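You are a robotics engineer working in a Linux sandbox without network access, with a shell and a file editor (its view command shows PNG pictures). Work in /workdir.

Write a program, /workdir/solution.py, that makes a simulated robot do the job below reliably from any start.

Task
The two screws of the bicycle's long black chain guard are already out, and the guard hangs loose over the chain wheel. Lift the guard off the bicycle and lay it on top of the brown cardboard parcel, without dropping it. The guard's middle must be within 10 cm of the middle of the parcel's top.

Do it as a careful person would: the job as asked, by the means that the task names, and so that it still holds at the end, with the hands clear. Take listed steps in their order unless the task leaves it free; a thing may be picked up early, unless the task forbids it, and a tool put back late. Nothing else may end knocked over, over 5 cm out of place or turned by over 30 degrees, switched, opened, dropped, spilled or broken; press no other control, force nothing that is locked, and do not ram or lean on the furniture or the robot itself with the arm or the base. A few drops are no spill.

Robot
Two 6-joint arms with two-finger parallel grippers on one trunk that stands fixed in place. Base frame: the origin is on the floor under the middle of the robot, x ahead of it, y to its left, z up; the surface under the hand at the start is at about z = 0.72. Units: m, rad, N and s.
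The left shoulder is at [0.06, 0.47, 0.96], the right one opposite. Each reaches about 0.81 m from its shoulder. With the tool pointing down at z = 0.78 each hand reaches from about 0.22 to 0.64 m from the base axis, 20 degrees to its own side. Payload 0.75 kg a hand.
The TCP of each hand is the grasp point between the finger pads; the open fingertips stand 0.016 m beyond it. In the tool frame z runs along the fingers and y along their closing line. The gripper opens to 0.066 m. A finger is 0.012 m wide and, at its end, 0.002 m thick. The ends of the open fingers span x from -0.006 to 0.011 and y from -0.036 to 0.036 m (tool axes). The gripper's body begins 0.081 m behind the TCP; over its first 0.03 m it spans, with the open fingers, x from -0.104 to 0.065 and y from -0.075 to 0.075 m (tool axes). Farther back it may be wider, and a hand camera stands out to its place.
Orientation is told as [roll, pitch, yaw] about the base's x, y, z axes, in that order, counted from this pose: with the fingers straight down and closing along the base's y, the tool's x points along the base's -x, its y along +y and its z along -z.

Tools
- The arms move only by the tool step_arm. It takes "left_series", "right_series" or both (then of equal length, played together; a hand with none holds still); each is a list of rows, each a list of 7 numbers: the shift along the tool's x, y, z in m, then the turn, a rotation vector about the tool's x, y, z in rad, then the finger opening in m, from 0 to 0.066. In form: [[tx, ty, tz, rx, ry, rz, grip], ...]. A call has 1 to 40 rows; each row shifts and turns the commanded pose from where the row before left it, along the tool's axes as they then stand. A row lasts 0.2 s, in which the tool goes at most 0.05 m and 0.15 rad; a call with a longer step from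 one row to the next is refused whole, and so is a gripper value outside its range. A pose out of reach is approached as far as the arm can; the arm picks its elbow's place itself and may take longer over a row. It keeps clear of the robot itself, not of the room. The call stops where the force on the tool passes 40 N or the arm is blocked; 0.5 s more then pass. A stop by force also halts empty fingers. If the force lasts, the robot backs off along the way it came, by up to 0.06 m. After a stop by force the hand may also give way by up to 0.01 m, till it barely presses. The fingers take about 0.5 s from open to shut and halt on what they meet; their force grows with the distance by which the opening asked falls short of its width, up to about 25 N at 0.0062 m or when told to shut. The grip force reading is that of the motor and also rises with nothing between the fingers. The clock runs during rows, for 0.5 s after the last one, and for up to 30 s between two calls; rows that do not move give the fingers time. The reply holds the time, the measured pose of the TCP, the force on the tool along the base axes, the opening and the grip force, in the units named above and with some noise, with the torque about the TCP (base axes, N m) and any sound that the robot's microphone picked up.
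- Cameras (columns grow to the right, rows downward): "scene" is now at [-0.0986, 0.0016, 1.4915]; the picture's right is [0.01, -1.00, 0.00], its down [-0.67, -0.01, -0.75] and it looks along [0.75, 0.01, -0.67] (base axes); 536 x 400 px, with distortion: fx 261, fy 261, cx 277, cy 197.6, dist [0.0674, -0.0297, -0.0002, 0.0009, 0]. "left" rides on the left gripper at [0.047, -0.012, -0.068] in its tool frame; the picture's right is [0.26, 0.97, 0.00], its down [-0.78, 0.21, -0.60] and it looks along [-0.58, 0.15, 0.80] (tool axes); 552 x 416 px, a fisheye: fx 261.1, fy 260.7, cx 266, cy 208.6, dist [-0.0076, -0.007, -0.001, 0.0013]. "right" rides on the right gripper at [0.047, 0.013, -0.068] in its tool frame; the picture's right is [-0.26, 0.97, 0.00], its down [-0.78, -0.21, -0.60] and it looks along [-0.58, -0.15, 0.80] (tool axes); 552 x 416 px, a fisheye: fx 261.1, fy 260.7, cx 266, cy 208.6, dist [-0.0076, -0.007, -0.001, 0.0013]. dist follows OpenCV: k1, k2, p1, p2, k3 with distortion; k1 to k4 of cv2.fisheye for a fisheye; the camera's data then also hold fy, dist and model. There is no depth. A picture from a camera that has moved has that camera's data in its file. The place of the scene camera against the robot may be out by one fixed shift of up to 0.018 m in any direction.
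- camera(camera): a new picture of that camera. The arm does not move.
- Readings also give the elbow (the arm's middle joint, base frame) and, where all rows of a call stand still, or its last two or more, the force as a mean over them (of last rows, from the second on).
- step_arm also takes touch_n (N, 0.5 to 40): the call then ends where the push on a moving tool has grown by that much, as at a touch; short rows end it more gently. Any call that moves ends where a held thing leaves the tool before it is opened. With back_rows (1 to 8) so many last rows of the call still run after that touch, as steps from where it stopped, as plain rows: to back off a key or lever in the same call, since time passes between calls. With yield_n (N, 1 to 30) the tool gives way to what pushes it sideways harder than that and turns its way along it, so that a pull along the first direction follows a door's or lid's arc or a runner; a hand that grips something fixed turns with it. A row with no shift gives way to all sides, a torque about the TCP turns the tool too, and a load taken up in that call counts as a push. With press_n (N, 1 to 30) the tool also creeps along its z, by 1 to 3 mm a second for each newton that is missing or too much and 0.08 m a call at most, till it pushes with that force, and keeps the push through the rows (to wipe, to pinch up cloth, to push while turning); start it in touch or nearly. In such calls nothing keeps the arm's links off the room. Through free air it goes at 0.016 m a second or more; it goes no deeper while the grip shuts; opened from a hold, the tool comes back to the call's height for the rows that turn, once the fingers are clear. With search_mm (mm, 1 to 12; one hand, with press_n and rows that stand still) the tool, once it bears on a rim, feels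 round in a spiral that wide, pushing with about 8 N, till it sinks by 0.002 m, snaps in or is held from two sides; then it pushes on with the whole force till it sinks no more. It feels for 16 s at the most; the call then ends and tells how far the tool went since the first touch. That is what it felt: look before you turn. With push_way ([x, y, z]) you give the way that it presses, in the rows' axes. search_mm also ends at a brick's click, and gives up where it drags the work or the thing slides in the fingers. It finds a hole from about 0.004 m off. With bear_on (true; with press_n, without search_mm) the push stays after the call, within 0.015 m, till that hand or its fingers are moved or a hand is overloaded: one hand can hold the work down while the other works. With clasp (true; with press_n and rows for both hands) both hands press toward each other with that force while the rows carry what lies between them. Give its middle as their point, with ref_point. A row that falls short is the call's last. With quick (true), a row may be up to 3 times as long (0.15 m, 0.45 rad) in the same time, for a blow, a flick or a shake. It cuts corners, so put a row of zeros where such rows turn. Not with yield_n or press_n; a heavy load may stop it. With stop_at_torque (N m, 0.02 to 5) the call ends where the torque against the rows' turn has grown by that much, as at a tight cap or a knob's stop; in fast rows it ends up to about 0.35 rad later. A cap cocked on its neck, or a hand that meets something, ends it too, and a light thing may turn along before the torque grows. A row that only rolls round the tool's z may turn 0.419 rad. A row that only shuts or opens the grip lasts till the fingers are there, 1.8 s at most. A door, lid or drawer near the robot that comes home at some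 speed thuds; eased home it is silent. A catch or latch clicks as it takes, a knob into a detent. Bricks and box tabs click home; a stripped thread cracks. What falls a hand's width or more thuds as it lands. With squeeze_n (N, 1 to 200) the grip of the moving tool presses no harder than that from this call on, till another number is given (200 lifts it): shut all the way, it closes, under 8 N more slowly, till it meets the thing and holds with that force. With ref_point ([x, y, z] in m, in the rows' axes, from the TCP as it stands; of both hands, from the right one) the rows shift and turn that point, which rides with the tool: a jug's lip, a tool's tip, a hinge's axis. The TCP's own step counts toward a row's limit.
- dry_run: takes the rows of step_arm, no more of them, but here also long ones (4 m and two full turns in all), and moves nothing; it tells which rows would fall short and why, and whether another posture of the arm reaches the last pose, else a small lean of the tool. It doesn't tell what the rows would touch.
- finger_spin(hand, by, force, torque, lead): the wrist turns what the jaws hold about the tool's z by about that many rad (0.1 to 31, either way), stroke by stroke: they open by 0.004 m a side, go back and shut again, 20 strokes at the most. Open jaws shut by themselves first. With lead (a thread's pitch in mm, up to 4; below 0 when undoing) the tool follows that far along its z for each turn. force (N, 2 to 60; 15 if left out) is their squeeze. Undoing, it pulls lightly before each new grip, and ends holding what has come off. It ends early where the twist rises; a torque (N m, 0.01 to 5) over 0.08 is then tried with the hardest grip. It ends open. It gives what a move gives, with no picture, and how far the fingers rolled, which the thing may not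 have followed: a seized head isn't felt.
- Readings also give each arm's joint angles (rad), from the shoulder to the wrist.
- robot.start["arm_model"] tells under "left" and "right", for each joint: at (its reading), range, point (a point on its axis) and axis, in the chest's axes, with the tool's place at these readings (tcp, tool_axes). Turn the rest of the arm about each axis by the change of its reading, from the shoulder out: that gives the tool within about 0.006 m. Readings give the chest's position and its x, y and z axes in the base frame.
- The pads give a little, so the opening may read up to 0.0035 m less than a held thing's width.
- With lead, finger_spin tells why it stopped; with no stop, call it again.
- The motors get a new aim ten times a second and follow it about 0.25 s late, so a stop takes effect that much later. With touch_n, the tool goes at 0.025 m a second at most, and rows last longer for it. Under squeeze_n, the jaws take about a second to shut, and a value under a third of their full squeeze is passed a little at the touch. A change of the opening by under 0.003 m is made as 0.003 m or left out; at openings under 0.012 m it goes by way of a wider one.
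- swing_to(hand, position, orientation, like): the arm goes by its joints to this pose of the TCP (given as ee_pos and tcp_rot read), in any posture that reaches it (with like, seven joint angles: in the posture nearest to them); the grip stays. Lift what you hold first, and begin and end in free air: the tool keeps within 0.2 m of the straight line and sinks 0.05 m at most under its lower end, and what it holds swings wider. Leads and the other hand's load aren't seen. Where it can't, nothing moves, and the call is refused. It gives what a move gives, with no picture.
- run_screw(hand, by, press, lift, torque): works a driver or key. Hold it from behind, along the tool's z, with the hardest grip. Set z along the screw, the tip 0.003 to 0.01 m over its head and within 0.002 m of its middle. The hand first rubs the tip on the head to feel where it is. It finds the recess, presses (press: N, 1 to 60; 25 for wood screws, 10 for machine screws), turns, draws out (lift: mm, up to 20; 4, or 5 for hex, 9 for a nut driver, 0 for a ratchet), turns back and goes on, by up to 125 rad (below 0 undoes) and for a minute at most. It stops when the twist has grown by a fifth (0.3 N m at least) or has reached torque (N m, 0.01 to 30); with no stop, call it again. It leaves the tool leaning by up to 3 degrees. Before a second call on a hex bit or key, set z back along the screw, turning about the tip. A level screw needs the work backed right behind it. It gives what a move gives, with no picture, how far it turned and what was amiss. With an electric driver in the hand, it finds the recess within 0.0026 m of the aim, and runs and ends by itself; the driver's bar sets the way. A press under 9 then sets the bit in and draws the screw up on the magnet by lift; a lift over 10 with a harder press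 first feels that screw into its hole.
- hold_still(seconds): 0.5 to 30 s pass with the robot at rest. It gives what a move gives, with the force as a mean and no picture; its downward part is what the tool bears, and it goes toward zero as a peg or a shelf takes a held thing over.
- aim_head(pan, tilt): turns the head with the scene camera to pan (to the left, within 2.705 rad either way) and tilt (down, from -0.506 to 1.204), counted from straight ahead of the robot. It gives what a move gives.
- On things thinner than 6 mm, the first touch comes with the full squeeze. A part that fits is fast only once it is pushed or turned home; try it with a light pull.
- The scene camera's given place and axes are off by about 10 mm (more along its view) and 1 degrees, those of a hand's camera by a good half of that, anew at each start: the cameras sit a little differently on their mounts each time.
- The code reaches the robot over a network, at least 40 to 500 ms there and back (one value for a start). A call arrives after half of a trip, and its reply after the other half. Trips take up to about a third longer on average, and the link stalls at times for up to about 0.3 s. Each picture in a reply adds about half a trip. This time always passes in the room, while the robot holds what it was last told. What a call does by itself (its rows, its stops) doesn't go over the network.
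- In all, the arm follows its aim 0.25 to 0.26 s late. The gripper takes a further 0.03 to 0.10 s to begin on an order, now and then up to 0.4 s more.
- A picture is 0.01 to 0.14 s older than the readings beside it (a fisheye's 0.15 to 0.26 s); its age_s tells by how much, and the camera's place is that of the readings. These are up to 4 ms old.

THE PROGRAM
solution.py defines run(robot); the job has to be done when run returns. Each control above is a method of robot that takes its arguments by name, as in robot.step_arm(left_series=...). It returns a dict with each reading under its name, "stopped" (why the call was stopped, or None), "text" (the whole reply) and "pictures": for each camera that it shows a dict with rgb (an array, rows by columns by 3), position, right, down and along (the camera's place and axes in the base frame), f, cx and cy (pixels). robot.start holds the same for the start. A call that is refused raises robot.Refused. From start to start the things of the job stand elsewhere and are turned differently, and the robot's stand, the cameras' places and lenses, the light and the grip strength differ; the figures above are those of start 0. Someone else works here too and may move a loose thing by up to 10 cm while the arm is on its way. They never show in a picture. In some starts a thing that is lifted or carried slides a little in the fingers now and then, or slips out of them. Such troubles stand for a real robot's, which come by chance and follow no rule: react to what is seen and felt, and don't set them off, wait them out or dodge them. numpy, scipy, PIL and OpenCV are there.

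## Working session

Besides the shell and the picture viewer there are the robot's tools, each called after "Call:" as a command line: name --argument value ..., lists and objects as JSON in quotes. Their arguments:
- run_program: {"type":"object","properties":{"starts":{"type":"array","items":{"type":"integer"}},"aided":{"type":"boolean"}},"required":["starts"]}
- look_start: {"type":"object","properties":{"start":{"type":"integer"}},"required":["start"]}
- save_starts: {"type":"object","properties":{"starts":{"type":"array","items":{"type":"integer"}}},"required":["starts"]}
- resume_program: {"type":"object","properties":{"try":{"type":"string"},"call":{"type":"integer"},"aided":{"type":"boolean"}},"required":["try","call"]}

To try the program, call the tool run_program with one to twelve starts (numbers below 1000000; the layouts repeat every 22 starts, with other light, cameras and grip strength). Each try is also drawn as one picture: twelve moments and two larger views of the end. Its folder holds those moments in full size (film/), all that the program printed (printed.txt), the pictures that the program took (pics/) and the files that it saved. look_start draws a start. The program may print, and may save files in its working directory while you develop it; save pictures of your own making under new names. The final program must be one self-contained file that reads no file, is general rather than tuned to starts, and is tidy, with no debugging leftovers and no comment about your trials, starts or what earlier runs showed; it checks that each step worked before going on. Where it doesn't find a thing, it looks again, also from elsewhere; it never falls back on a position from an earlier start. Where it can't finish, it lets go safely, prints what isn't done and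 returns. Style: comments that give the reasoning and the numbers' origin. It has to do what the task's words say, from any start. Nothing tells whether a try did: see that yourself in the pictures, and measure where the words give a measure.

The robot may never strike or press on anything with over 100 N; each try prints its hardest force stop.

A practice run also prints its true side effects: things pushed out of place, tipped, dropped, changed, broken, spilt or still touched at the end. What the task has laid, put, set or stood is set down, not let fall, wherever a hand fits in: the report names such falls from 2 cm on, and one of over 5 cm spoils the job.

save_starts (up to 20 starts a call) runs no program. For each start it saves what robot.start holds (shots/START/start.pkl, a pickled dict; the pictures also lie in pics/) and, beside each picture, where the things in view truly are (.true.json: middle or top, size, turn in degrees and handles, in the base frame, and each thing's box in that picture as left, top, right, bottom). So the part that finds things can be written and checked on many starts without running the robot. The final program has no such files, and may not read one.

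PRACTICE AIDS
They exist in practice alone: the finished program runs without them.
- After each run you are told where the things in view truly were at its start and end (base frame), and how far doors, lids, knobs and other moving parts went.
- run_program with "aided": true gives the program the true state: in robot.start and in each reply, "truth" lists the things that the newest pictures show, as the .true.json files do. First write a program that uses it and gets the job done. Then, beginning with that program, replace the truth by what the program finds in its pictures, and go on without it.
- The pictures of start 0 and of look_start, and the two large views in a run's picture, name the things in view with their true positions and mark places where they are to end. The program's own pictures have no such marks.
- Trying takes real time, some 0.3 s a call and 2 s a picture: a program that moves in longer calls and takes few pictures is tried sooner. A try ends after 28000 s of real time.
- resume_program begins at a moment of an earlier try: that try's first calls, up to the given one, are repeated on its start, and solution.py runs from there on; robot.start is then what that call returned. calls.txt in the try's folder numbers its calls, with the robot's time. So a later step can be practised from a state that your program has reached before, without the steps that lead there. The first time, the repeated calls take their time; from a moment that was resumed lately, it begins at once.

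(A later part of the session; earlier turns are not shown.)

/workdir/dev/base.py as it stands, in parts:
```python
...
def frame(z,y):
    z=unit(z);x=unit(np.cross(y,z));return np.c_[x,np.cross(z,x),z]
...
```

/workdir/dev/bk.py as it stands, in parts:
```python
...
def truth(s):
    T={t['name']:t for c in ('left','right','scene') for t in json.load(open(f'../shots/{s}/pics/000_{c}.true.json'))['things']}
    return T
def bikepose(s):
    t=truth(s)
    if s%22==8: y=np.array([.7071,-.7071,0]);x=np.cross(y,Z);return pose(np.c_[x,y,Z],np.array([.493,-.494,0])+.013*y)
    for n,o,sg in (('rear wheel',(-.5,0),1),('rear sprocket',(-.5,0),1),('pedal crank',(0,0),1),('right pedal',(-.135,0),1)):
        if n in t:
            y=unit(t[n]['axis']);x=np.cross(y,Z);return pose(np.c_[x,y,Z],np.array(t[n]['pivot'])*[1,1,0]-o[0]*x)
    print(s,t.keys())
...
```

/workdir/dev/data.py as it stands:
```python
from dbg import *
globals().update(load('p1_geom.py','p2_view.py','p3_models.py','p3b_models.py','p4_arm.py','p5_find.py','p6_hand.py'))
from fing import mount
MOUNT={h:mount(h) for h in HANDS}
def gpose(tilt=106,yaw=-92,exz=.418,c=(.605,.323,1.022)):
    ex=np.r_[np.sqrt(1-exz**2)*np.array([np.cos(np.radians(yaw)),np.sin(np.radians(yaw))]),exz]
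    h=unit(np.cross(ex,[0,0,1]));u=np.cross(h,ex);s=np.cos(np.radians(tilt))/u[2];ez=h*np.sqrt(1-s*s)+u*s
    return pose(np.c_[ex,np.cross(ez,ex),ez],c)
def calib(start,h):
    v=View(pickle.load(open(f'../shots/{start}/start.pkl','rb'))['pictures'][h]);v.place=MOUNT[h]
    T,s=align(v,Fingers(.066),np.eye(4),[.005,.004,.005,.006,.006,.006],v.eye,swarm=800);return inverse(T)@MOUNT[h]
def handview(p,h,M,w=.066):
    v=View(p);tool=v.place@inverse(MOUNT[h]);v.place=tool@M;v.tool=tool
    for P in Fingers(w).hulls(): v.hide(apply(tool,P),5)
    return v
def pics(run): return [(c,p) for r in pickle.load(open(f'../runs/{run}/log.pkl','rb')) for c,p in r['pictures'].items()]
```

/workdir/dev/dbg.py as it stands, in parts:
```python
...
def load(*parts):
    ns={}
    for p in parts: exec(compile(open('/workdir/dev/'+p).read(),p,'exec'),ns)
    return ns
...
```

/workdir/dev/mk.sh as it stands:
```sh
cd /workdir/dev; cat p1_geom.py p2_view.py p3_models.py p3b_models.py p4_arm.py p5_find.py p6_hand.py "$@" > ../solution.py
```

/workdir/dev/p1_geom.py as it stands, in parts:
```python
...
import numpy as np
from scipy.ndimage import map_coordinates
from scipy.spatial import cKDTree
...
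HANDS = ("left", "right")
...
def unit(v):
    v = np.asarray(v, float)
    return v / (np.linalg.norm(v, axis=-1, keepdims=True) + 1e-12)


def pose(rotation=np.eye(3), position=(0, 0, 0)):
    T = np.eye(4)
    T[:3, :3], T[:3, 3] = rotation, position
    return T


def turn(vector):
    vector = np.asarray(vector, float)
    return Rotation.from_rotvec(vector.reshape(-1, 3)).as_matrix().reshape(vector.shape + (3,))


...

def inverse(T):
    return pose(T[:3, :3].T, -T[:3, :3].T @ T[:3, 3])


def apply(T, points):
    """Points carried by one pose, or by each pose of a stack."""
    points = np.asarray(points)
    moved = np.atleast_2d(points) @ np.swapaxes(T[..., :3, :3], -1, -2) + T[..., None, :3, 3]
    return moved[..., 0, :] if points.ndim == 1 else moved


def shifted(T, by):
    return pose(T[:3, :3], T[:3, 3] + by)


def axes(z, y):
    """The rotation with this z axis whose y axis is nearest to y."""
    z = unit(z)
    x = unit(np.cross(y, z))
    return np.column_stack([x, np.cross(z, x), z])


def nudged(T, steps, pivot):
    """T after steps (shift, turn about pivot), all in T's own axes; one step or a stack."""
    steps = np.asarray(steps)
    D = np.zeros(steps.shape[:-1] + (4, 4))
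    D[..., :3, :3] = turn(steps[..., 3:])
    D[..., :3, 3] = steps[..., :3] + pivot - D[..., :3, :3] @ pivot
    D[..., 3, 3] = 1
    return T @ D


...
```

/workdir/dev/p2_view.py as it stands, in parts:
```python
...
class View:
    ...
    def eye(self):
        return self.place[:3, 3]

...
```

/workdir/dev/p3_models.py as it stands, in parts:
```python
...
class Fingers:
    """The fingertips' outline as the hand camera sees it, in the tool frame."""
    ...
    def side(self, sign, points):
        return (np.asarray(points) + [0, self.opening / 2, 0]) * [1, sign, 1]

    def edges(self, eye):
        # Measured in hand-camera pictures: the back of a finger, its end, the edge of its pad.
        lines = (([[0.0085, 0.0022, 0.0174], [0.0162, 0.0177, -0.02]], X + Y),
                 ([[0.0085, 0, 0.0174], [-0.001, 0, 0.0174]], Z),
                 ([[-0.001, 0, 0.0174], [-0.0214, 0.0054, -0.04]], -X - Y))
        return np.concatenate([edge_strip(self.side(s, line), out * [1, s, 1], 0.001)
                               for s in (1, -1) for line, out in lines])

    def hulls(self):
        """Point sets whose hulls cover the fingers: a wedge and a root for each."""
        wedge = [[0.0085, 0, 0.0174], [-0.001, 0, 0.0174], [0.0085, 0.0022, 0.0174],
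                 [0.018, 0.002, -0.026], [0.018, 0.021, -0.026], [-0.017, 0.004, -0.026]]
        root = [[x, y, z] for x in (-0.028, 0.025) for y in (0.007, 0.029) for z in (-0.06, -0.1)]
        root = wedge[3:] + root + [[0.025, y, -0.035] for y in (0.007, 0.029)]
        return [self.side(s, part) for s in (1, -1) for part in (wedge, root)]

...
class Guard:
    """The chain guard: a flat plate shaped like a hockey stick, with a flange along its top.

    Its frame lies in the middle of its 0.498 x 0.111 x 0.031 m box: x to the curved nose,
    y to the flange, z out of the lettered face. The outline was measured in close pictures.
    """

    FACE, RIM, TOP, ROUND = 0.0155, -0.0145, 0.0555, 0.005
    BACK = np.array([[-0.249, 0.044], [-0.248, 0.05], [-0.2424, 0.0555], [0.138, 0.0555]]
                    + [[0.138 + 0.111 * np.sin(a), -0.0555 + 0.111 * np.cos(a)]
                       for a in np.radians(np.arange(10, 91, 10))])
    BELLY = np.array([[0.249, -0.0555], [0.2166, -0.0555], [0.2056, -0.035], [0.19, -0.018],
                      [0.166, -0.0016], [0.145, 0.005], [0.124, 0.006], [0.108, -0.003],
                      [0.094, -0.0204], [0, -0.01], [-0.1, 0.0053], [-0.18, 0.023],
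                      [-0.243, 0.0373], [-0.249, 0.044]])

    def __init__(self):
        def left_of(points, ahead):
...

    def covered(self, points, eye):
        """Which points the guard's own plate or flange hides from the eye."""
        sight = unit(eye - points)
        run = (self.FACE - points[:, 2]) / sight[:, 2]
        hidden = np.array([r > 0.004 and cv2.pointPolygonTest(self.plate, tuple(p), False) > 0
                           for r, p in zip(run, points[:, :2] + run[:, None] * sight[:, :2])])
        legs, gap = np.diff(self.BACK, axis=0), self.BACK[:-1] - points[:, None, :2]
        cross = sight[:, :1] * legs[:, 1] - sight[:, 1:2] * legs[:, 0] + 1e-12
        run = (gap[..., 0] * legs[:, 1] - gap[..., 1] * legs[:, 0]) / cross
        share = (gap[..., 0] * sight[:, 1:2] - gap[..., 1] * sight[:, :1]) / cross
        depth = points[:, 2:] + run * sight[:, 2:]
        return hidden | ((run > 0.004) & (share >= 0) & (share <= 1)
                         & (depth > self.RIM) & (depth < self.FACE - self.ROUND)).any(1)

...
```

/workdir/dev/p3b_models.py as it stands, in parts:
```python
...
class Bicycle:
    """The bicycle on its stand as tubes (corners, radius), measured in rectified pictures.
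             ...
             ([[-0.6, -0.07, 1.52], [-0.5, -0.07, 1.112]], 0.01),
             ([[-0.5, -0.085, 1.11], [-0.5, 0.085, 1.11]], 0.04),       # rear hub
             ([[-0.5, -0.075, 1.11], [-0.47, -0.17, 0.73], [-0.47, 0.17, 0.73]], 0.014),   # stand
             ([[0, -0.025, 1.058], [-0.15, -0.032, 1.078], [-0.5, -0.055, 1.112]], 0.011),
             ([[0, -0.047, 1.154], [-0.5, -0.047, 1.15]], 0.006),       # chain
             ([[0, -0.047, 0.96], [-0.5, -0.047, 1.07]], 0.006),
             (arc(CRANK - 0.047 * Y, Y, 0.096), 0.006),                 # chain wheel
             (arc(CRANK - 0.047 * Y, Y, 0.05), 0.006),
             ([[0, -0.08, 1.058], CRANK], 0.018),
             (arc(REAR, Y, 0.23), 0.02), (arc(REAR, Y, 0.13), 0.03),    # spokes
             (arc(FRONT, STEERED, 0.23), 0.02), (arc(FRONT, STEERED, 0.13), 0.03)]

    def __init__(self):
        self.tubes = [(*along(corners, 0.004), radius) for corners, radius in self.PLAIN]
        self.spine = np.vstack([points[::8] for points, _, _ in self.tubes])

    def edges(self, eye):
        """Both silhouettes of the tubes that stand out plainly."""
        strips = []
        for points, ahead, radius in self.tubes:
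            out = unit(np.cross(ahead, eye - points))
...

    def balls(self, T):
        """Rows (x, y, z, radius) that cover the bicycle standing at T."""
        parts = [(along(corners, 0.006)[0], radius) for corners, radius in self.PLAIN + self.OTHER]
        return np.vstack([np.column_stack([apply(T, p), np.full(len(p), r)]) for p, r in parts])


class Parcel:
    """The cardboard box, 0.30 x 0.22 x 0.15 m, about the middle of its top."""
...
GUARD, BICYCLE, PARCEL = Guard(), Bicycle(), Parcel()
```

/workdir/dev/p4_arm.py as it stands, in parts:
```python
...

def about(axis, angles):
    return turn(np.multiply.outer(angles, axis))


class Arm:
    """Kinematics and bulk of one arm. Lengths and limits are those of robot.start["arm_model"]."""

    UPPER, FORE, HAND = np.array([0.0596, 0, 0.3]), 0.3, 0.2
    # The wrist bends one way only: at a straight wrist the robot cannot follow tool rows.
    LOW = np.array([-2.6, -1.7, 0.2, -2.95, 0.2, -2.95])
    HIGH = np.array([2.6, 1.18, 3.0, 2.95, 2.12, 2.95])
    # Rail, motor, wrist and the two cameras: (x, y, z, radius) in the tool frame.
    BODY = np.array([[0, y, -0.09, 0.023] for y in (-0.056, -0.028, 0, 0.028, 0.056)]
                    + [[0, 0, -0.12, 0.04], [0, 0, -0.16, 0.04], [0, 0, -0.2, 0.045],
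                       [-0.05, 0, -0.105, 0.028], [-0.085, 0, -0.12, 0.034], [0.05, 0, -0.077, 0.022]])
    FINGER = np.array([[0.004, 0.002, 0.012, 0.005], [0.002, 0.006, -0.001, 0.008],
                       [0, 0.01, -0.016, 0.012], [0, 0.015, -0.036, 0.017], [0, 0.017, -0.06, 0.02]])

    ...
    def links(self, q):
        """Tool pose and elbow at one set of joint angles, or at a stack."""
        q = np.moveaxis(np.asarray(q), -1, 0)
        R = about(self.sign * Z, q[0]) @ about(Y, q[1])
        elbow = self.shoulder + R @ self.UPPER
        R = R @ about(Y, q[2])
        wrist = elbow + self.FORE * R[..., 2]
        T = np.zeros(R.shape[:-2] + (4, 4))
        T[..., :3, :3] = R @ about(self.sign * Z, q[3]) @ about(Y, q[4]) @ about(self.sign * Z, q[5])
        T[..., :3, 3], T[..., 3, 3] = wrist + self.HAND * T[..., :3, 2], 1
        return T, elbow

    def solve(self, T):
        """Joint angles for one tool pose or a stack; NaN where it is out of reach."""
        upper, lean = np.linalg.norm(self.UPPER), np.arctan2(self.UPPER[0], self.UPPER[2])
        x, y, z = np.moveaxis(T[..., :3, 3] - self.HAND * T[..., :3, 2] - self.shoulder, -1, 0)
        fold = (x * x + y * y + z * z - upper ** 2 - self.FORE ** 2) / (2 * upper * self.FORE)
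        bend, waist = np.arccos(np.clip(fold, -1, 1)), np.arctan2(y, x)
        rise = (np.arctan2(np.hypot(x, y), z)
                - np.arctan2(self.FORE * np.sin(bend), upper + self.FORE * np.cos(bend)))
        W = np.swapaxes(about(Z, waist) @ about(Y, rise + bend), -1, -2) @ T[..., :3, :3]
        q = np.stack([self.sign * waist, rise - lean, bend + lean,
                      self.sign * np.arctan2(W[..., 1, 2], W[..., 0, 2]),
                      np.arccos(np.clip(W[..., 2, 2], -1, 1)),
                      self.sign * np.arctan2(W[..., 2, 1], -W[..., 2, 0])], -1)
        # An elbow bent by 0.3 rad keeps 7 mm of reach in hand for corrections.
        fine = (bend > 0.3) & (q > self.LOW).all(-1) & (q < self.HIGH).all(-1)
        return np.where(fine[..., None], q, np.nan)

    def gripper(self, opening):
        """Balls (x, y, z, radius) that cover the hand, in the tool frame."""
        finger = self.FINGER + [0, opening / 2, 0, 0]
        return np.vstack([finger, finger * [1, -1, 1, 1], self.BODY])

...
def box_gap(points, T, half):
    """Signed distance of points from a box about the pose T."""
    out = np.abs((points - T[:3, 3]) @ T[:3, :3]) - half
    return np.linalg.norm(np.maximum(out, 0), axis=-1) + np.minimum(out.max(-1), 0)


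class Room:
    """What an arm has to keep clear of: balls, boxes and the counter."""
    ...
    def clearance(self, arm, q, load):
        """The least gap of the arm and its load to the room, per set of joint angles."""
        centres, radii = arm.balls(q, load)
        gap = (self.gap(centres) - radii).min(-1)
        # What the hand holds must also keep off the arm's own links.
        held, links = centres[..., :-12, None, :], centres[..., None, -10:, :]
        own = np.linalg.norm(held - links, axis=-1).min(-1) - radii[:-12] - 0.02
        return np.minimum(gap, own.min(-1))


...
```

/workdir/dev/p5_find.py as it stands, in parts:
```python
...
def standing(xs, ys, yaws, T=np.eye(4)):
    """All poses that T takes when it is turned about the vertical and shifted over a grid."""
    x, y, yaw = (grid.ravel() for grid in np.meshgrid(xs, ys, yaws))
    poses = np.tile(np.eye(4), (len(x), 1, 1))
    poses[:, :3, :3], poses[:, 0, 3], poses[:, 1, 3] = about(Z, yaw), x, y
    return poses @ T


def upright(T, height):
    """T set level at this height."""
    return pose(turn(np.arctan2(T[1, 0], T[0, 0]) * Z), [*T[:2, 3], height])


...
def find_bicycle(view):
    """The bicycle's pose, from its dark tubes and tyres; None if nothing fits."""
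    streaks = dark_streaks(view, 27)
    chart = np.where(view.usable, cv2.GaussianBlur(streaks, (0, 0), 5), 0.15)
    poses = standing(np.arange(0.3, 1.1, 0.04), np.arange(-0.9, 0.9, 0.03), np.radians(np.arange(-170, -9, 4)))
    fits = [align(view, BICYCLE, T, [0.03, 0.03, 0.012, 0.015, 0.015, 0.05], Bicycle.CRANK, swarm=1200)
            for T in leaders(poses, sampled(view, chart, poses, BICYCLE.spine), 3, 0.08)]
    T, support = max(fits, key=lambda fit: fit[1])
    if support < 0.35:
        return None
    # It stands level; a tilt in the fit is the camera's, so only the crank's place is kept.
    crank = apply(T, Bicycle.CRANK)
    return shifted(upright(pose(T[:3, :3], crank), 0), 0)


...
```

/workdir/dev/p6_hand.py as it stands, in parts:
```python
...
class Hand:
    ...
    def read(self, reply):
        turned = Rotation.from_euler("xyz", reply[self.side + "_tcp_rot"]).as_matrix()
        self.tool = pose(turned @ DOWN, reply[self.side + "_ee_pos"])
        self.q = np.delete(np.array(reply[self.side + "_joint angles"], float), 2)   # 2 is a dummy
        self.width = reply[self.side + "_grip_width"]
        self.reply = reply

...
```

View /workdir/pics/a.jpg

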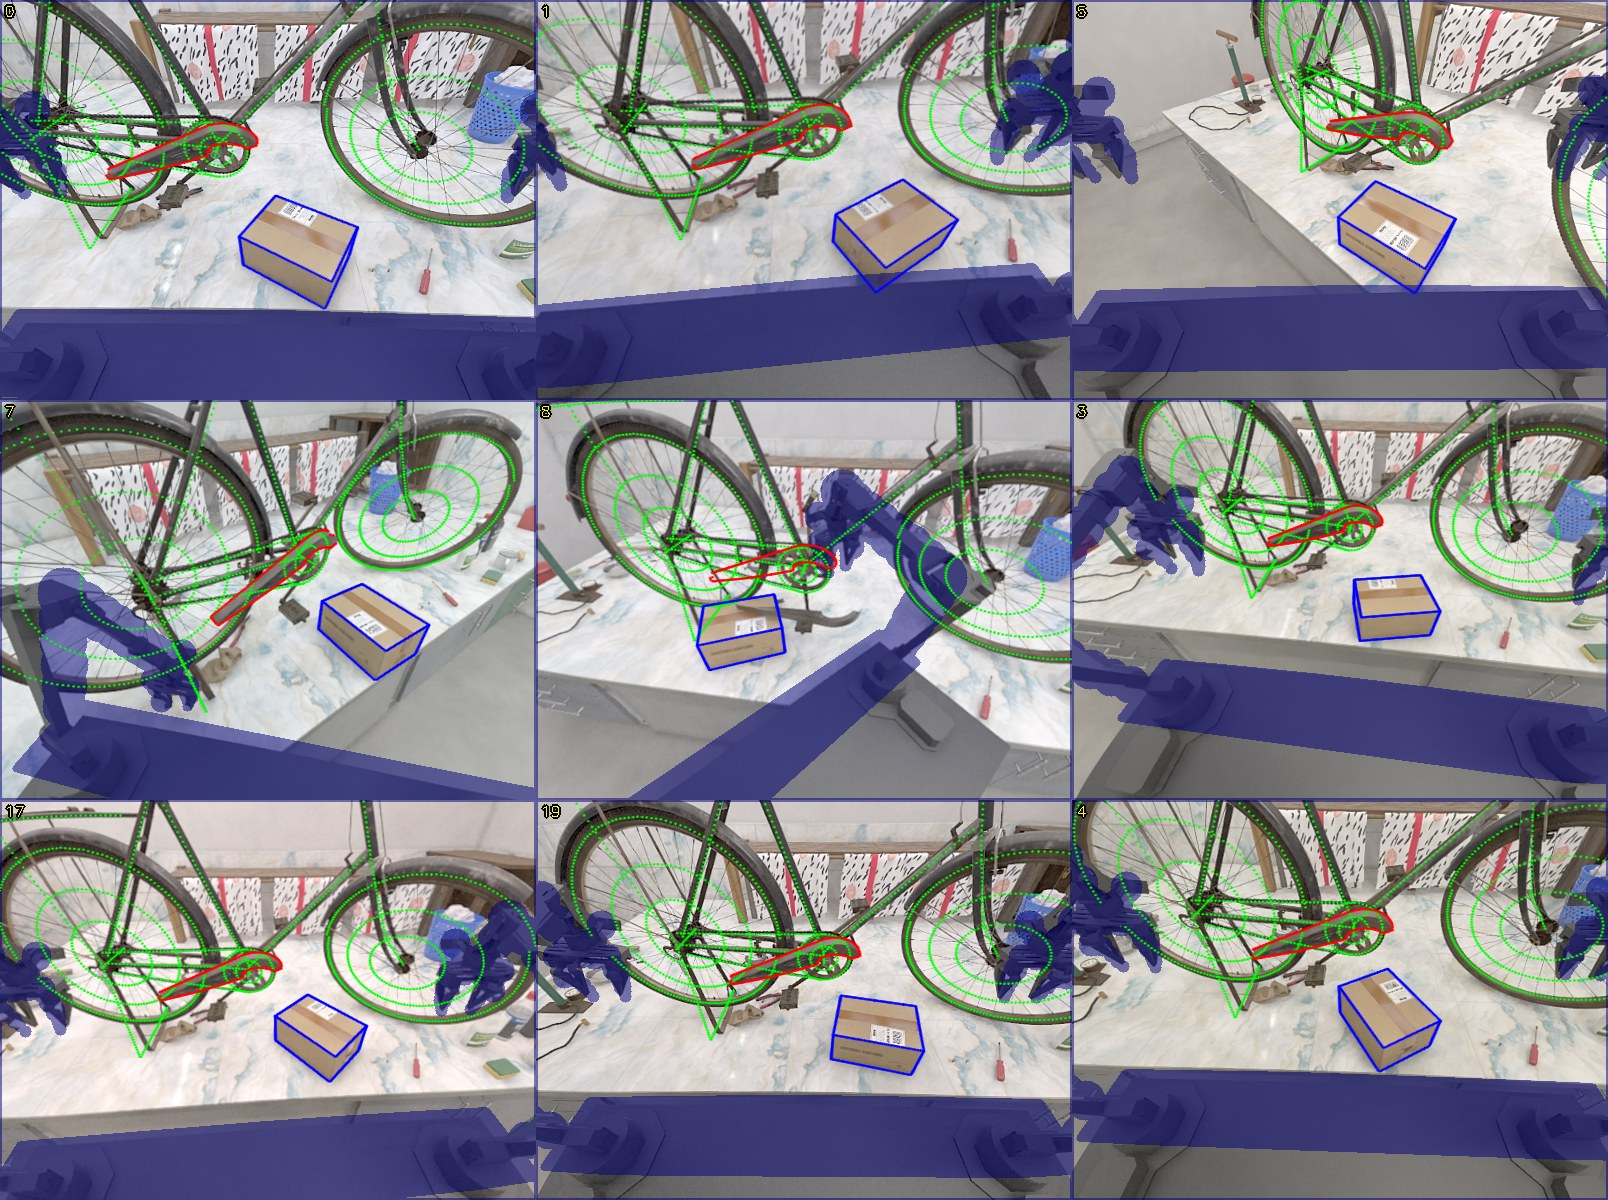

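```bash
cd /workdir/dev; python3 - <<'E'
import re
s=open('p1_geom.py').read()
s=s.replace('''def pose(rotation=np.eye(3), position=(0, 0, 0)):
    T = np.eye(4)
    T[:3, :3], T[:3, 3] = rotation, position
    return T
''','''def pose(rotation=np.eye(3), position=(0, 0, 0)):
    """One pose, or a stack of them where either part is a stack."""
    T = np.zeros(np.broadcast_shapes(np.shape(rotation)[:-2], np.shape(position)[:-1]) + (4, 4))
    T[..., :3, :3], T[..., :3, 3], T[..., 3, 3] = rotation, position, 1
    return T
''')
s=s.replace('''def inverse(T):
    return pose(T[:3, :3].T, -T[:3, :3].T @ T[:3, 3])


''','''def about(axis, angles):
    return turn(np.multiply.outer(angles, axis))


''')
s=s.replace('''from scipy.ndimage''','''from numpy.linalg import inv as inverse
from scipy.ndimage''')
s=s.replace('''    return pose(T[:3, :3], T[:3, 3] + by)
''','''    return pose(T[..., :3, :3], T[..., :3, 3] + by)


def backed(tool, by):
    """The tool drawn back along its fingers."""
    return shifted(tool, -by * tool[..., :3, 2])
''')
s=s.replace('''    D = np.zeros(steps.shape[:-1] + (4, 4))
    D[..., :3, :3] = turn(steps[..., 3:])
    D[..., :3, 3] = steps[..., :3] + pivot - D[..., :3, :3] @ pivot
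    D[..., 3, 3] = 1
    return T @ D
''','''    R = turn(steps[..., 3:])
    return T @ pose(R, steps[..., :3] + pivot - R @ pivot)
''')
open('p1_geom.py','w').write(s)
s=open('p4_arm.py').read()
s=s.replace('''def about(axis, angles):
    return turn(np.multiply.outer(angles, axis))


''','')
s=s.replace('''        T = np.zeros(R.shape[:-2] + (4, 4))
        T[..., :3, :3] = R @ about(self.sign * Z, q[3]) @ about(Y, q[4]) @ about(self.sign * Z, q[5])
        T[..., :3, 3], T[..., 3, 3] = wrist + self.HAND * T[..., :3, 2], 1
        return T, elbow
''','''        R = R @ about(self.sign * Z, q[3]) @ about(Y, q[4]) @ about(self.sign * Z, q[5])
        return pose(R, wrist + self.HAND * R[..., 2]), elbow
''')
open('p4_arm.py','w').write(s)
s=open('p5_find.py').read()
s=s.replace('''    poses = np.tile(np.eye(4), (len(x), 1, 1))
    poses[:, :3, :3], poses[:, 0, 3], poses[:, 1, 3] = about(Z, yaw), x, y
    return poses @ T
''','''    return pose(about(Z, yaw), np.column_stack([x, y, 0 * x])) @ T
''')
s=s.replace('''    crank = apply(T, Bicycle.CRANK)
    return shifted(upright(pose(T[:3, :3], crank), 0), 0)
''','''    return upright(pose(T[:3, :3], apply(T, Bicycle.CRANK)), 0)
''')
open('p5_find.py','w').write(s)
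E
cat cl.py; cat cl2.py | head -40; python3 - <<'E'
import sys;sys.path.insert(0,'/workdir/dev')
from bk import *
for s in (8,30): print(truth(s)['chain guard'],truth(s)['parcel']['centre'])
import pickle
for s in range(22):
    st=pickle.load(open(f'../shots/{s}/start.pkl','rb'));t=truth(s)
    print(s,t['chain guard']['centre'][:2],t['parcel']['centre'][:2],t['parcel']['yaw'],np.round(st['left_ee_pos'],2),np.round(st['right_ee_pos'],2),st['head pan, tilt'])
E
```

```text
from data import *
def graspA(x,th,ph,depth=.02,off=0):
    th,ph=np.radians([th,ph]);R=axes([np.sin(ph)*np.cos(th),-np.cos(ph)*np.cos(th),-np.sin(th)],[0,np.sin(th),-np.cos(th)])
    rim=np.array([x,.0555,-.0145])
    return pose(R,rim+R@[0,-off,depth-.017])
# dense finger surface
def hull_pts(w):
    out=[]
    for P in Fingers(w).hulls():
        for a in P:
            for b in P: out.append(np.linspace(a,b,15))
    out.append(np.array([[x,y,z] for x in np.linspace(-.02,.02,9) for y in np.linspace(-.075,.075,31) for z in (-.072,-.09,-.106)]))
    return np.vstack(out)
parts={'stay':Bicycle.OTHER[10],'chain':Bicycle.OTHER[11],'wheel':Bicycle.OTHER[13]}
trees={k:(cKDTree(along(c,.002)[0]),r) for k,(c,r) in parts.items()}
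w=.05
for x in (.015,.03,.045):
  for ph in (-15,0,15,30):
    s=''
    for th in (0,5,10,15,20):
        T=Bicycle.HANGING@graspA(x,th,ph,.02,w/2-.005);P=apply(T,hull_pts(w))
        s+=' | th%2d '%th+' '.join('%3d'%round(1000*(t.query(P)[0].min()-r)) for t,r in trees.values())
    print('x',x,'ph%3d'%ph,s)
from bk import *
def graspB(x,psi,depth=.03,roll=0,flip=1,al=0):
    psi,roll,al=np.radians([psi,roll,al]);lo=np.interp(x,Guard.BELLY[::-1,0][:6],Guard.BELLY[::-1,1][:6])
    R=turn([0,0,-roll])@turn([-al,0,0])@axes([np.sin(psi),0,-np.cos(psi)],[0,flip,0])
    return pose(R,np.array([x,(lo+.0555)/2,.0155])+R@[-.002,0,depth-.017])
def box(x,y,z): return np.array([[a,b,c] for a in np.linspace(*x,7) for b in np.linspace(*y,15) for c in np.linspace(*z,5)])
def hull_pts(w):
    out=[np.linspace(a,b,12) for P in Fingers(w).hulls() for a in P for b in P]
    out+=[box((-.02,.02),(-.075,.075),(-.106,-.072)),box((-.03,.03),(-.03,.03),(-.2,-.08)),box((-.11,-.03),(-.021,.021),(-.145,-.095)),box((.03,.065),(-.025,.025),(-.09,-.065))]
    return np.vstack(out)
if __name__=='__main__':
  pedal=cKDTree(np.vstack([box((-.175,-.095),(-.202,-.107),(.928,.956)),along([[0,-.085,1.058],[-.135,-.09,.942]],.004)[0]]))
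  bb=BICYCLE.balls(np.eye(4));bt=cKDTree(bb[:,:3]);gt=cKDTree(GUARD.body[GUARD.body[:,0]<-.15])
  for flip in (1,-1):
   for x in (-.04,-.06,-.08,-.1):
    s=''
    for psi in (0,15,30,45,55):
        A=graspB(x,psi,flip=flip,roll=5);T=Bicycle.HANGING@A;P=apply(T,hull_pts(.066));d,i=bt.query(P)
        s+=' | psi%2d ped %3d bike %3d tail %3d'%(psi,1000*pedal.query(P)[0].min(),1000*(d-bb[i,3]).min(),1000*gt.query(apply(A,hull_pts(.066)[-2100:]))[0].min())
    print(flip,x,s)
  np.set_printoptions(linewidth=200,suppress=True)
  for s in (0,1,3,5,7,15,17,19):
    for h in HANDS:
      for psi in (0,30,45):
        for flip in (1,-1):
            T=bikepose(s)@Bicycle.HANGING@graspB(-.07,psi,flip=flip,roll=5);q=Arm(h).solve(T)
            if not np.isnan(q).any(): print(s,h,psi,flip,np.round(q,2))
{'name': 'chain guard', 'centre': [0.452, -0.411, 0.905], 'size': [0.498, 0.111, 0.031], 'yaw': -146.0, 'tilt': 175, 'foot_top_z': [0.87, 0.941], 'box': [198, 204, 326, 228]} [0.578, -0.226, 0.795]
{'name': 'chain guard', 'centre': [0.452, -0.411, 0.905], 'size': [0.498, 0.111, 0.031], 'yaw': -146.0, 'tilt': 175, 'foot_top_z': [0.87, 0.941], 'box': [241, 181, 368, 216]} [0.578, -0.226, 0.795]
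0 [0.605, 0.323] [0.441, -0.056] 61.0 [0.3  0.47 1.16] [ 0.3  -0.47  1.16] [0.016, 0.73]
1 [0.555, 0.073] [0.374, -0.302] 119.0 [0.3  0.47 1.16] [ 0.3  -0.47  1.16] [-0.089, 0.806]
2 [0.555, 0.273] [0.486, -0.033] 112.0 [0.3  0.47 1.16] [ 0.3  -0.47  1.16] [0.234, 0.831]
3 [0.705, 0.223] [0.534, -0.097] 102.0 [0.3  0.47 1.16] [ 0.3  -0.47  1.16] [0.115, 0.773]
4 [0.605, 0.123] [0.456, -0.118] 30.0 [0.3  0.47 1.16] [ 0.3  -0.47  1.16] [0.03, 0.81]
5 [0.657, -0.129] [0.402, -0.173] -128.0 [0.3  0.47 1.16] [ 0.3  -0.47  1.16] [-0.007, 0.787]
6 [0.655, 0.273] [0.466, -0.122] -155.0 [0.3  0.47 1.16] [ 0.3  -0.47  1.16] [-0.077, 0.798]
7 [0.624, 0.162] [0.685, -0.166] -137.0 [0.29 0.41 0.76] [ 0.3  -0.47  1.16] [0.197, 0.649]
8 [0.452, -0.411] [0.578, -0.226] -111.0 [0.3  0.47 1.16] [ 0.3  -0.47  1.16] [-0.644, 0.681]
9 [0.705, 0.223] [0.556, -0.077] -148.0 [0.3  0.47 1.16] [ 0.3  -0.47  1.16] [0.017, 0.754]
10 [0.605, 0.323] [0.463, -0.063] -39.0 [0.3  0.47 1.16] [ 0.3  -0.47  1.16] [0.122, 0.75]
11 [0.555, 0.173] [0.457, -0.117] 155.0 [0.3  0.47 1.16] [ 0.3  -0.47  1.16] [0.152, 0.651]
12 [0.555, 0.073] [0.434, -0.14] 61.0 [0.3  0.47 1.16] [ 0.3  -0.47  1.16] [0.15, 0.791]
13 [0.705, 0.223] [0.526, -0.08] -2.0 [0.3  0.47 1.16] [ 0.3  -0.47  1.16] [-0.054, 0.625]
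14 [0.555, 0.073] [0.414, -0.124] 162.0 [0.3  0.47 1.16] [ 0.3  -0.47  1.16] [0.061, 0.737]
15 [0.555, 0.273] [0.485, 0.047] -37.0 [0.3  0.47 1.16] [ 0.3  -0.47  1.16] [-0.075, 0.721]
16 [0.555, 0.273] [0.385, 0.05] -116.0 [0.3  0.47 1.16] [ 0.3  -0.47  1.16] [0.398, 0.846]
17 [0.655, 0.173] [0.558, -0.226] 41.0 [0.3  0.47 1.16] [ 0.3  -0.47  1.16] [-0.073, 0.646]
18 [0.655, 0.173] [0.495, -0.238] 21.0 [0.3  0.47 1.16] [ 0.3  -0.47  1.16] [-0.115, 0.78]
19 [0.605, 0.073] [0.477, -0.249] -102.0 [0.3  0.47 1.16] [ 0.3  -0.47  1.16] [0.003, 0.723]
20 [0.705, 0.223] [0.552, -0.071] -156.0 [0.3  0.47 1.16] [ 0.3  -0.47  1.16] [0.187, 0.763]
21 [0.555, 0.273] [0.385, 0.036] -44.0 [0.3  0.47 1.16] [ 0.3  -0.47  1.16] [0.175, 0.859]
```

```bash
cd /workdir/dev; python3 - <<'E'
s=open('p4_arm.py').read()
s=s.replace('''    # The wrist bends one way only: at a straight wrist the robot cannot follow tool rows.
    LOW = np.array([-2.6, -1.7, 0.2, -2.95, 0.2, -2.95])''','''    # Elbow and wrist stay bent, one way only: straight, they cannot follow tool rows.
    LOW = np.array([-2.6, -1.7, 0.5, -2.95, 0.2, -2.95])''')
s=s.replace('''        # An elbow bent by 0.3 rad keeps 7 mm of reach in hand for corrections.
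        fine = (bend > 0.3) & (q > self.LOW).all(-1) & (q < self.HIGH).all(-1)
        return np.where(fine[..., None], q, np.nan)
''','''        return np.where(((q > self.LOW) & (q < self.HIGH)).all(-1, keepdims=True), q, np.nan)

    def strain(self, q):
        """A cost for joints near their ends, where no room is left for corrections."""
        left = np.minimum(q - self.LOW, self.HIGH - q) / [0.2, 0.2, 0.5, 0.3, 0.35, 0.3]
        return np.nan_to_num((np.clip(1 - left, 0, 1) ** 2).sum(-1), nan=np.inf)
''')
s=s.replace('''        """The least gap of the arm and its load to the room, per set of joint angles."""
        centres, radii = arm.balls(q, load)
        gap = (self.gap(centres) - radii).min(-1)
        # What the hand holds must also keep off the arm's own links.
        held, links = centres[..., :-12, None, :], centres[..., None, -10:, :]
        own = np.linalg.norm(held - links, axis=-1).min(-1) - radii[:-12] - 0.02
        return np.minimum(gap, own.min(-1))
''','''        """The least gap of the arm and its load to the room, for a stack of joint angles."""
        gap, reached = np.full(q.shape[:-1], -np.inf), ~np.isnan(q[..., 0])
        if reached.any():
            centres, radii = arm.balls(q[reached], load)
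            # What the hand holds must also keep off the arm's own links.
            own = np.linalg.norm(centres[:, :-12, None] - centres[:, None, -10:], axis=-1).min(-1)
            gap[reached] = np.minimum((self.gap(centres) - radii).min(-1),
                                      (own - radii[:-12] - 0.02).min(-1))
        return gap
''')
open('p4_arm.py','w').write(s)
s=open('p3b_models.py').read()
s=s.replace('''             ([[0, -0.08, 1.058], CRANK], 0.018),
''','''             ([[0, -0.08, 1.058], CRANK], 0.018),
             ([[0, -0.085, 1.058], [-0.135, -0.09, 0.942]], 0.009),     # crank
             ([[-0.158, -0.12, 0.942], [-0.158, -0.19, 0.942], [-0.112, -0.19, 0.942],
               [-0.112, -0.12, 0.942]], 0.018),                         # pedal
''')
s=s.replace('''    def edges(self, eye):
        """The top's four edges''','''    def box(self, T):
        return shifted(T, -self.HEIGHT / 2 * T[:3, 2]), np.r_[self.HALF, self.HEIGHT / 2]

    def edges(self, eye):
        """The top's four edges''')
open('p3b_models.py','w').write(s)
s=open('p3_models.py').read()
s=s.replace('''    FACE, RIM, TOP, ROUND = 0.0155, -0.0145, 0.0555, 0.005
''','''    FACE, RIM, TOP, ROUND = 0.0155, -0.0145, 0.0555, 0.005
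    WEIGHT = np.array([0.025, 0.026, 0.01])     # the centroid of plate and flange
''')
s=s.replace('''    def covered(self''','''    def balls(self, T):
        """Rows (x, y, z, radius) that cover the guard at T."""
        points = apply(T, self.body[::3])
        return np.column_stack([points, np.full(len(points), 0.005)])

    def covered(self''')
open('p3_models.py','w').write(s)
E
cat > p7_plan.py <<'E'


# ---------------------------------------------------------------- choosing grasps and places

class Grasps:
    """A family of grasps: tool poses in the guard's frame, each with a cost."""

    def __init__(self, opening, widths, table):
        """Rows of the table: cost, fingers' direction, closing line, place of the fingertips."""
        self.opening, self.widths = opening, widths     # before, and the range once it holds
        tools = [pose(axes(z, side * np.array(y)), tip) for _, z, y, tip in table for side in (1, -1)]
        # The middle of the fingers' ends lies at x = 0.003, z = 0.017 in the tool frame.
        self.tools = np.array(tools) @ pose(position=[-0.003, 0, -0.017])
        self.costs = np.repeat([row[0] for row in table], 2)


def edge_grasps():
    """One finger on the face and one on the flange's rim, from the flange's side.

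    On the bicycle the only room for the inner finger is at x = 0.04, between the chain stay
    and the chain wheel, and only with the hand rolled 24 degrees or more off the chain.
    """
    table = []
    for roll in np.radians([25, 29, 33, 37]):
        for lean in np.radians(np.arange(-60, 41, 6)):
            z = np.array([np.tan(lean), -1, -np.tan(roll)])
            y = np.array([0, np.sin(roll), -np.cos(roll)])
            # The inner finger passes the rim at 7 mm and reaches 17 mm beyond it.
            tip = [0.04, Guard.TOP, Guard.RIM] + axes(z, y) @ [0, -0.021, 0.017 / np.cos(lean) ** 0.5]
            table.append((((roll - 0.43) / 0.2) ** 2 + ((lean - 0.2) / 0.8) ** 2, z, y, tip))
    return Grasps(0.056, (0.024, 0.046), table)


def flange_grasps():
    """The flange pinched from the hollow side, 20 of its 30 mm deep."""
    return Grasps(0.034, (-0.001, 0.008), [
        (((x - Guard.WEIGHT[0]) / 0.05) ** 2 + (lean / 0.9) ** 2, [np.sin(lean), 0, np.cos(lean)], Y,
         [x, Guard.TOP - 0.001, Guard.RIM + 0.02])
        for x in np.arange(-0.02, 0.08, 0.015) for lean in np.radians(np.arange(-48, 49, 12))])


EDGE, FLANGE = edge_grasps(), flange_grasps()
STANDOFF, HOVER = 0.11, 0.06        # from here the hand camera sees fingers and goal together


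def tight(gap, least, ample):
    """A cost for clearance: none from `ample` on, 2 at `least`, and endless below that."""
    return np.where(gap < least, np.inf, 2 * np.clip((ample - gap) / (ample - least), 0, 1) ** 2)


def rate_grasps(arm, room, guard, family):
    """The cost of each grasp of a family for this arm, with its straight way in."""
    tools = guard @ family.tools
    q = arm.solve(np.stack([backed(tools, by) for by in (0, STANDOFF / 2, STANDOFF)]))
    gap = room.clearance(arm, q, Arm.BODY).min(0)
    smooth = np.abs(np.diff(q, axis=0)).max((0, 2)) < 0.9
    return np.where(smooth, family.costs + 2 * arm.strain(q).max(0) + tight(gap, -0.005, 0.02), np.inf)


def resting_poses(held, opening):
    """Poses of the guard, in the parcel's frame, at which it or a finger just meets the top.

    Face down it lies flat. Face up it rests like a roof on rim and belly, 22 degrees aslant;
    a hand at the flange needs more slant, for its rail to clear the box. The cost is mainly
    the distance from the middle, and how far the guard still has to sink when it is let go.
    """
    fingers = apply(inverse(held), np.vstack(Fingers(opening).hulls()))
    points, spots, poses, costs = np.vstack([GUARD.body, fingers]), np.arange(-0.04, 0.041, 0.02), [], []
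    for roll in np.radians([8, 16, 24, 29, 34, 39, 44, 180]):
        T = standing(spots, spots, np.radians(np.arange(0, 360, 12)), pose(about(X, roll)))
        at = apply(T, points)
        T[:, 2, 3] = -np.where((np.abs(at[..., :2]) < Parcel.HALF).all(-1), at[..., 2], 1).min(1)
        height = apply(T, Guard.WEIGHT)[:, 2]
        cost = ((T[:, :2, 3] ** 2).sum(1) / 0.04 ** 2 + (height / 0.025) ** 2 + 0.5 * T[:, 1, 0] ** 2)
        poses.append(T[height < 0.032])
        costs.append(cost[height < 0.032])
    return np.concatenate(poses), np.concatenate(costs)


def withdrawn(tool, by):
    """The open hand drawn back from a lying guard; a finger under it has to slide out level."""
    way = -tool[..., :3, 2]
    beneath = np.abs(tool[..., 2:3, 1]) > 0.5
    return shifted(tool, by * unit(np.where(beneath, way * [1, 1, 0.15], way)))


def rate_places(arm, room, parcel, held, opening):
    """Tool poses that lay the guard on the parcel, and their costs. The room lacks the parcel."""
    poses, costs = resting_poses(held, opening)
    tools = parcel @ poses @ inverse(held)
    q = arm.solve(np.stack([withdrawn(tools, 0.05), tools, shifted(tools, HOVER * Z)]))
    body = (box_gap(apply(tools, Arm.BODY[:, :3]), *PARCEL.box(parcel)) - Arm.BODY[:, 3]).min(1)
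    costs = costs + 2 * arm.strain(q).max(0) + tight(body, 0, 0.015)
    good = np.isfinite(costs) & (np.abs(np.diff(q, axis=0)).max((0, 2)) < 0.9)
    gap = room.clearance(arm, q[1:, good], np.vstack([Arm.BODY, GUARD.balls(held)])).min(0)
    return tools[good], costs[good] + tight(gap, 0.01, 0.05)


def rate_meetings(giver, taker, room, held, opening, onward):
    """Ways to pass the guard in mid-air: rows (cost, giver's joints, number of the grasp).

    `onward` gives, for a grasp, the cost and the joints of the taker's best place.
    """
    chance, count = np.random.default_rng(0), 12000
    guards = pose(Rotation.random(count, chance).as_matrix(),
                  chance.uniform([0.25, -0.2, 0.98], [0.5, 0.2, 1.3], (count, 3)))
    q = giver.arm.solve(np.stack([guards @ inverse(held), backed(guards @ inverse(held), 0.05)]))
    costs = 2 * giver.arm.strain(q).max(0) + 0.25 * np.abs(q[0] - giver.q).sum(1)
    good = np.argsort(costs)[:min(1500, np.isfinite(costs).sum())]
    gap = room.clearance(giver.arm, q[0, good], np.vstack([Arm.BODY, GUARD.balls(held)]))
    guards, q, costs = guards[good], q[0, good], costs[good] + tight(gap, 0.035, 0.07)
    ours, theirs, rows = giver.arm.gripper(opening), taker.arm.gripper(FLANGE.opening), []
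    for number, tool in enumerate(FLANGE.tools):
        apart = np.linalg.norm(apply(held @ tool, theirs[:, :3])[:, None] - ours[:, :3], axis=-1)
        cost = FLANGE.costs[number] + tight((apart - theirs[:, 3:] - ours[:, 3]).min(), 0.005, 0.03)
        if cost > 3:
            continue
        later, there = onward(tool)
        reach = taker.arm.solve(np.stack([guards @ tool, backed(guards @ tool, STANDOFF)]))
        total = (costs + cost + later + 2 * taker.arm.strain(reach).max(0)
                 + 0.25 * np.abs(reach[0] - there).sum(1))
        best = np.argsort(total)[:20]
        total = total[best] + tight(room.clearance(taker.arm, reach[:, best], Arm.BODY).min(0), 0.035, 0.07)
        rows += [(c, q[i], number) for c, i in zip(total, best) if np.isfinite(c)]
    return sorted(rows, key=lambda row: row[0])
E
sed -i "s/'p6_hand.py'))/'p6_hand.py','p7_plan.py'))/" data.py
cat > tp.py <<'E'
from bk import *
import time
np.set_printoptions(linewidth=200,suppress=True,precision=2)
def desc(T):
    z=T[:3,2];return f'th{np.degrees(np.arctan2(-z[2],-z[1])):.0f} ph{np.degrees(np.arctan2(z[0],-z[1])):.0f} fl{int(np.sign(-T[2,1]))}'
def free(T):
    # pose in hand once the guard has aligned
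    y=np.array([0,0,np.sign(T[2,1])]);z=unit(T[:3,2]*[1,1,0]);R=axes(z,y)
    return inverse(pose(R,np.array([.04,.0555,0])+R@[-.003,0,-.003]))
class H: pass
for s in map(int,sys.argv[1:]):
    B=bikepose(s);t=truth(s)['parcel'];P=pose(about(Z,np.radians(t['yaw'])),[*t['centre'][:2],.87]);G=B@Bicycle.HANGING
    bb=BICYCLE.balls(B);room=Room(bb,[PARCEL.box(P)]);bare=Room(bb)
    for h in HANDS:
        a=Arm(h);c=rate_grasps(a,room,G,EDGE)
        for fl in (0,1):
            k=2*c[fl::2].argmin()+fl
            if not np.isfinite(c[k]): continue
            t0=time.time();I=free(EDGE.tools[k]);T,pc=rate_places(a,bare,P,I,.03);o=f'{s} {h} {desc(EDGE.tools[k])} c{c[k]:.1f} q{a.solve(G@EDGE.tools[k])}'
            if len(pc) and np.isfinite(pc.min()):
                j=pc.argmin();g=T[j]@I;o+=f' | place c{pc[j]:.1f} off{np.linalg.norm(g[:2,3]-P[:2,3]):.3f} roll{np.degrees(np.arccos(g[2,2])):.0f} q{a.solve(T[j])}'
            print(o,round(time.time()-t0,1))
E
python3 tp.py 0 1 2 3 4 5 6 7 11 12 15 16 17 18 19
```

```text
0 left th25 ph12 fl1 c0.0 q[ 0.17  0.16  1.59  0.71  0.62 -1.76] | place c0.9 off0.020 roll24 q[ 1.09  0.52  1.85 -2.05  0.63 -2.4 ] 0.5
0 left th25 ph6 fl-1 c0.0 q[0.2  0.16 1.57 0.5  0.62 1.58] | place c0.5 off0.000 roll29 q[ 1.13  0.57  1.68 -1.62  0.63  0.42] 0.5
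1 left th25 ph12 fl1 c0.0 q[ 0.74  0.39  1.24 -0.14  0.56 -0.68] 0.1
1 left th25 ph6 fl-1 c0.0 q[ 0.76  0.42  1.18 -0.25  0.67  2.56] | place c5.2 off0.057 roll24 q[ 1.27  1.02  0.87 -1.29  0.6  -0.09] 0.1
2 left th25 ph6 fl1 c0.0 q[ 0.37  0.05  1.7   0.3   0.53 -1.28] | place c2.6 off0.045 roll24 q[ 1.21  0.62  1.66 -1.54  0.94 -2.59] 0.4
2 left th25 ph6 fl-1 c0.0 q[0.36 0.04 1.71 0.32 0.52 1.82] | place c0.9 off0.020 roll29 q[ 1.21  0.79  1.27 -1.21  1.12  0.27] 0.4
3 left th25 ph18 fl1 c0.1 q[ 0.3   0.62  0.91  0.58  0.73 -1.5 ] | place c2.0 off0.020 roll39 q[ 0.96  0.79  1.12 -0.87  0.54  2.45] 0.2
3 left th29 ph12 fl-1 c0.2 q[0.33 0.59 0.96 0.38 0.64 1.79] | place c1.2 off0.020 roll34 q[ 1.08  0.89  1.   -1.07  0.86 -0.21] 0.3
4 left th25 ph12 fl1 c0.0 q[ 0.6   0.43  1.19  0.09  0.57 -0.96] | place c2.5 off0.000 roll44 q[ 1.09  0.77  1.08 -0.78  0.79  2.55] 0.4
4 left th25 ph6 fl-1 c0.0 q[ 0.62  0.44  1.14 -0.07  0.66  2.32] | place c1.5 off0.020 roll29 q[ 1.14  0.72  1.4  -1.49  0.55  0.19] 0.5
5 right th33 ph-60 fl-1 c4.9 q[ 0.65  0.74  0.62 -0.44  1.07 -0.64] | place c2.7 off0.028 roll44 q[ 0.16  0.32  2.19  1.52  1.16 -1.59] 0.8
6 left th25 ph12 fl1 c0.0 q[ 0.26  0.36  1.29  0.55  0.64 -1.54] | place c0.9 off0.000 roll34 q[0.76 0.88 1.01 0.97 0.55 0.22] 0.3
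6 left th25 ph6 fl-1 c0.0 q[0.28 0.37 1.26 0.35 0.67 1.77] | place c0.4 off0.020 roll180 q[ 0.79  0.84  1.58  2.34  1.03 -1.08] 0.3
7 left th25 ph18 fl1 c0.1 q[ 0.72  0.62  0.9  -0.82  0.94  0.22] 0.1
7 left th29 ph30 fl-1 c0.4 q[ 0.71  0.52  1.2  -1.14  0.68 -2.61] 0.1
11 left th25 ph6 fl1 c0.0 q[ 0.6   0.2   1.5  -0.06  0.55 -0.84] | place c3.5 off0.020 roll44 q[ 1.17  0.9   0.83 -0.77  1.04  2.73] 0.3
11 left th25 ph6 fl-1 c0.0 q[ 0.59  0.19  1.52 -0.04  0.54  2.28] | place c1.7 off0.020 roll29 q[ 1.23  0.78  1.27 -1.29  0.89  0.18] 0.4
12 left th25 ph12 fl1 c0.0 q[ 0.74  0.39  1.24 -0.14  0.56 -0.68] | place c3.2 off0.028 roll44 q[ 1.17  0.77  1.09 -0.78  0.78  2.55] 0.3
12 left th25 ph6 fl-1 c0.0 q[ 0.76  0.42  1.18 -0.25  0.67  2.56] | place c2.2 off0.020 roll29 q[ 1.16  0.76  1.32 -1.45  0.49  0.1 ] 0.4
15 left th25 ph6 fl1 c0.0 q[ 0.37  0.05  1.7   0.3   0.53 -1.28] | place c3.1 off0.045 roll29 q[ 1.24  0.83  1.17 -0.99  1.6  -2.68] 0.5
15 left th25 ph6 fl-1 c0.0 q[0.36 0.04 1.71 0.32 0.52 1.82] | place c2.7 off0.045 roll29 q[ 1.24  0.85  1.13 -1.    1.61  0.44] 0.4
16 left th25 ph6 fl1 c0.0 q[ 0.37  0.05  1.7   0.3   0.53 -1.28] | place c1.6 off0.000 roll34 q[ 1.33  0.67  1.41 -0.93  1.49 -2.65] 0.7
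16 left th25 ph6 fl-1 c0.0 q[0.36 0.04 1.71 0.32 0.52 1.82] | place c1.2 off0.000 roll34 q[ 1.33  0.69  1.38 -0.93  1.5   0.48] 0.7
17 left th25 ph12 fl1 c0.0 q[ 0.45  0.5   1.07  0.27  0.64 -1.19] | place c3.3 off0.040 roll180 q[0.91 1.15 0.91 2.45 0.6  2.17] 0.1
17 left th25 ph6 fl-1 c0.0 q[0.48 0.52 1.02 0.1  0.71 2.1 ] | place c2.9 off0.040 roll180 q[ 0.93  1.13  0.95  2.68  0.56 -1.17] 0.1
18 left th25 ph12 fl1 c0.0 q[ 0.45  0.5   1.07  0.27  0.64 -1.19] | place c1.8 off0.040 roll180 q[0.92 1.07 1.07 2.36 0.74 2.2 ] 0.1
18 left th25 ph6 fl-1 c0.0 q[0.48 0.52 1.02 0.1  0.71 2.1 ] | place c1.6 off0.040 roll180 q[ 0.95  1.05  1.12  2.55  0.69 -1.09] 0.2
19 left th25 ph12 fl1 c0.0 q[ 0.68  0.55  0.99 -0.03  0.65 -0.81] | place c5.0 off0.045 roll34 q[ 1.07  1.    0.77 -0.55  0.45  2.09] 0.1
19 left th25 ph12 fl-1 c0.0 q[ 0.67  0.54  1.02 -0.02  0.63  2.31] | place c3.9 off0.057 roll24 q[ 1.22  1.03  0.85 -1.3   0.77 -0.06] 0.1
```

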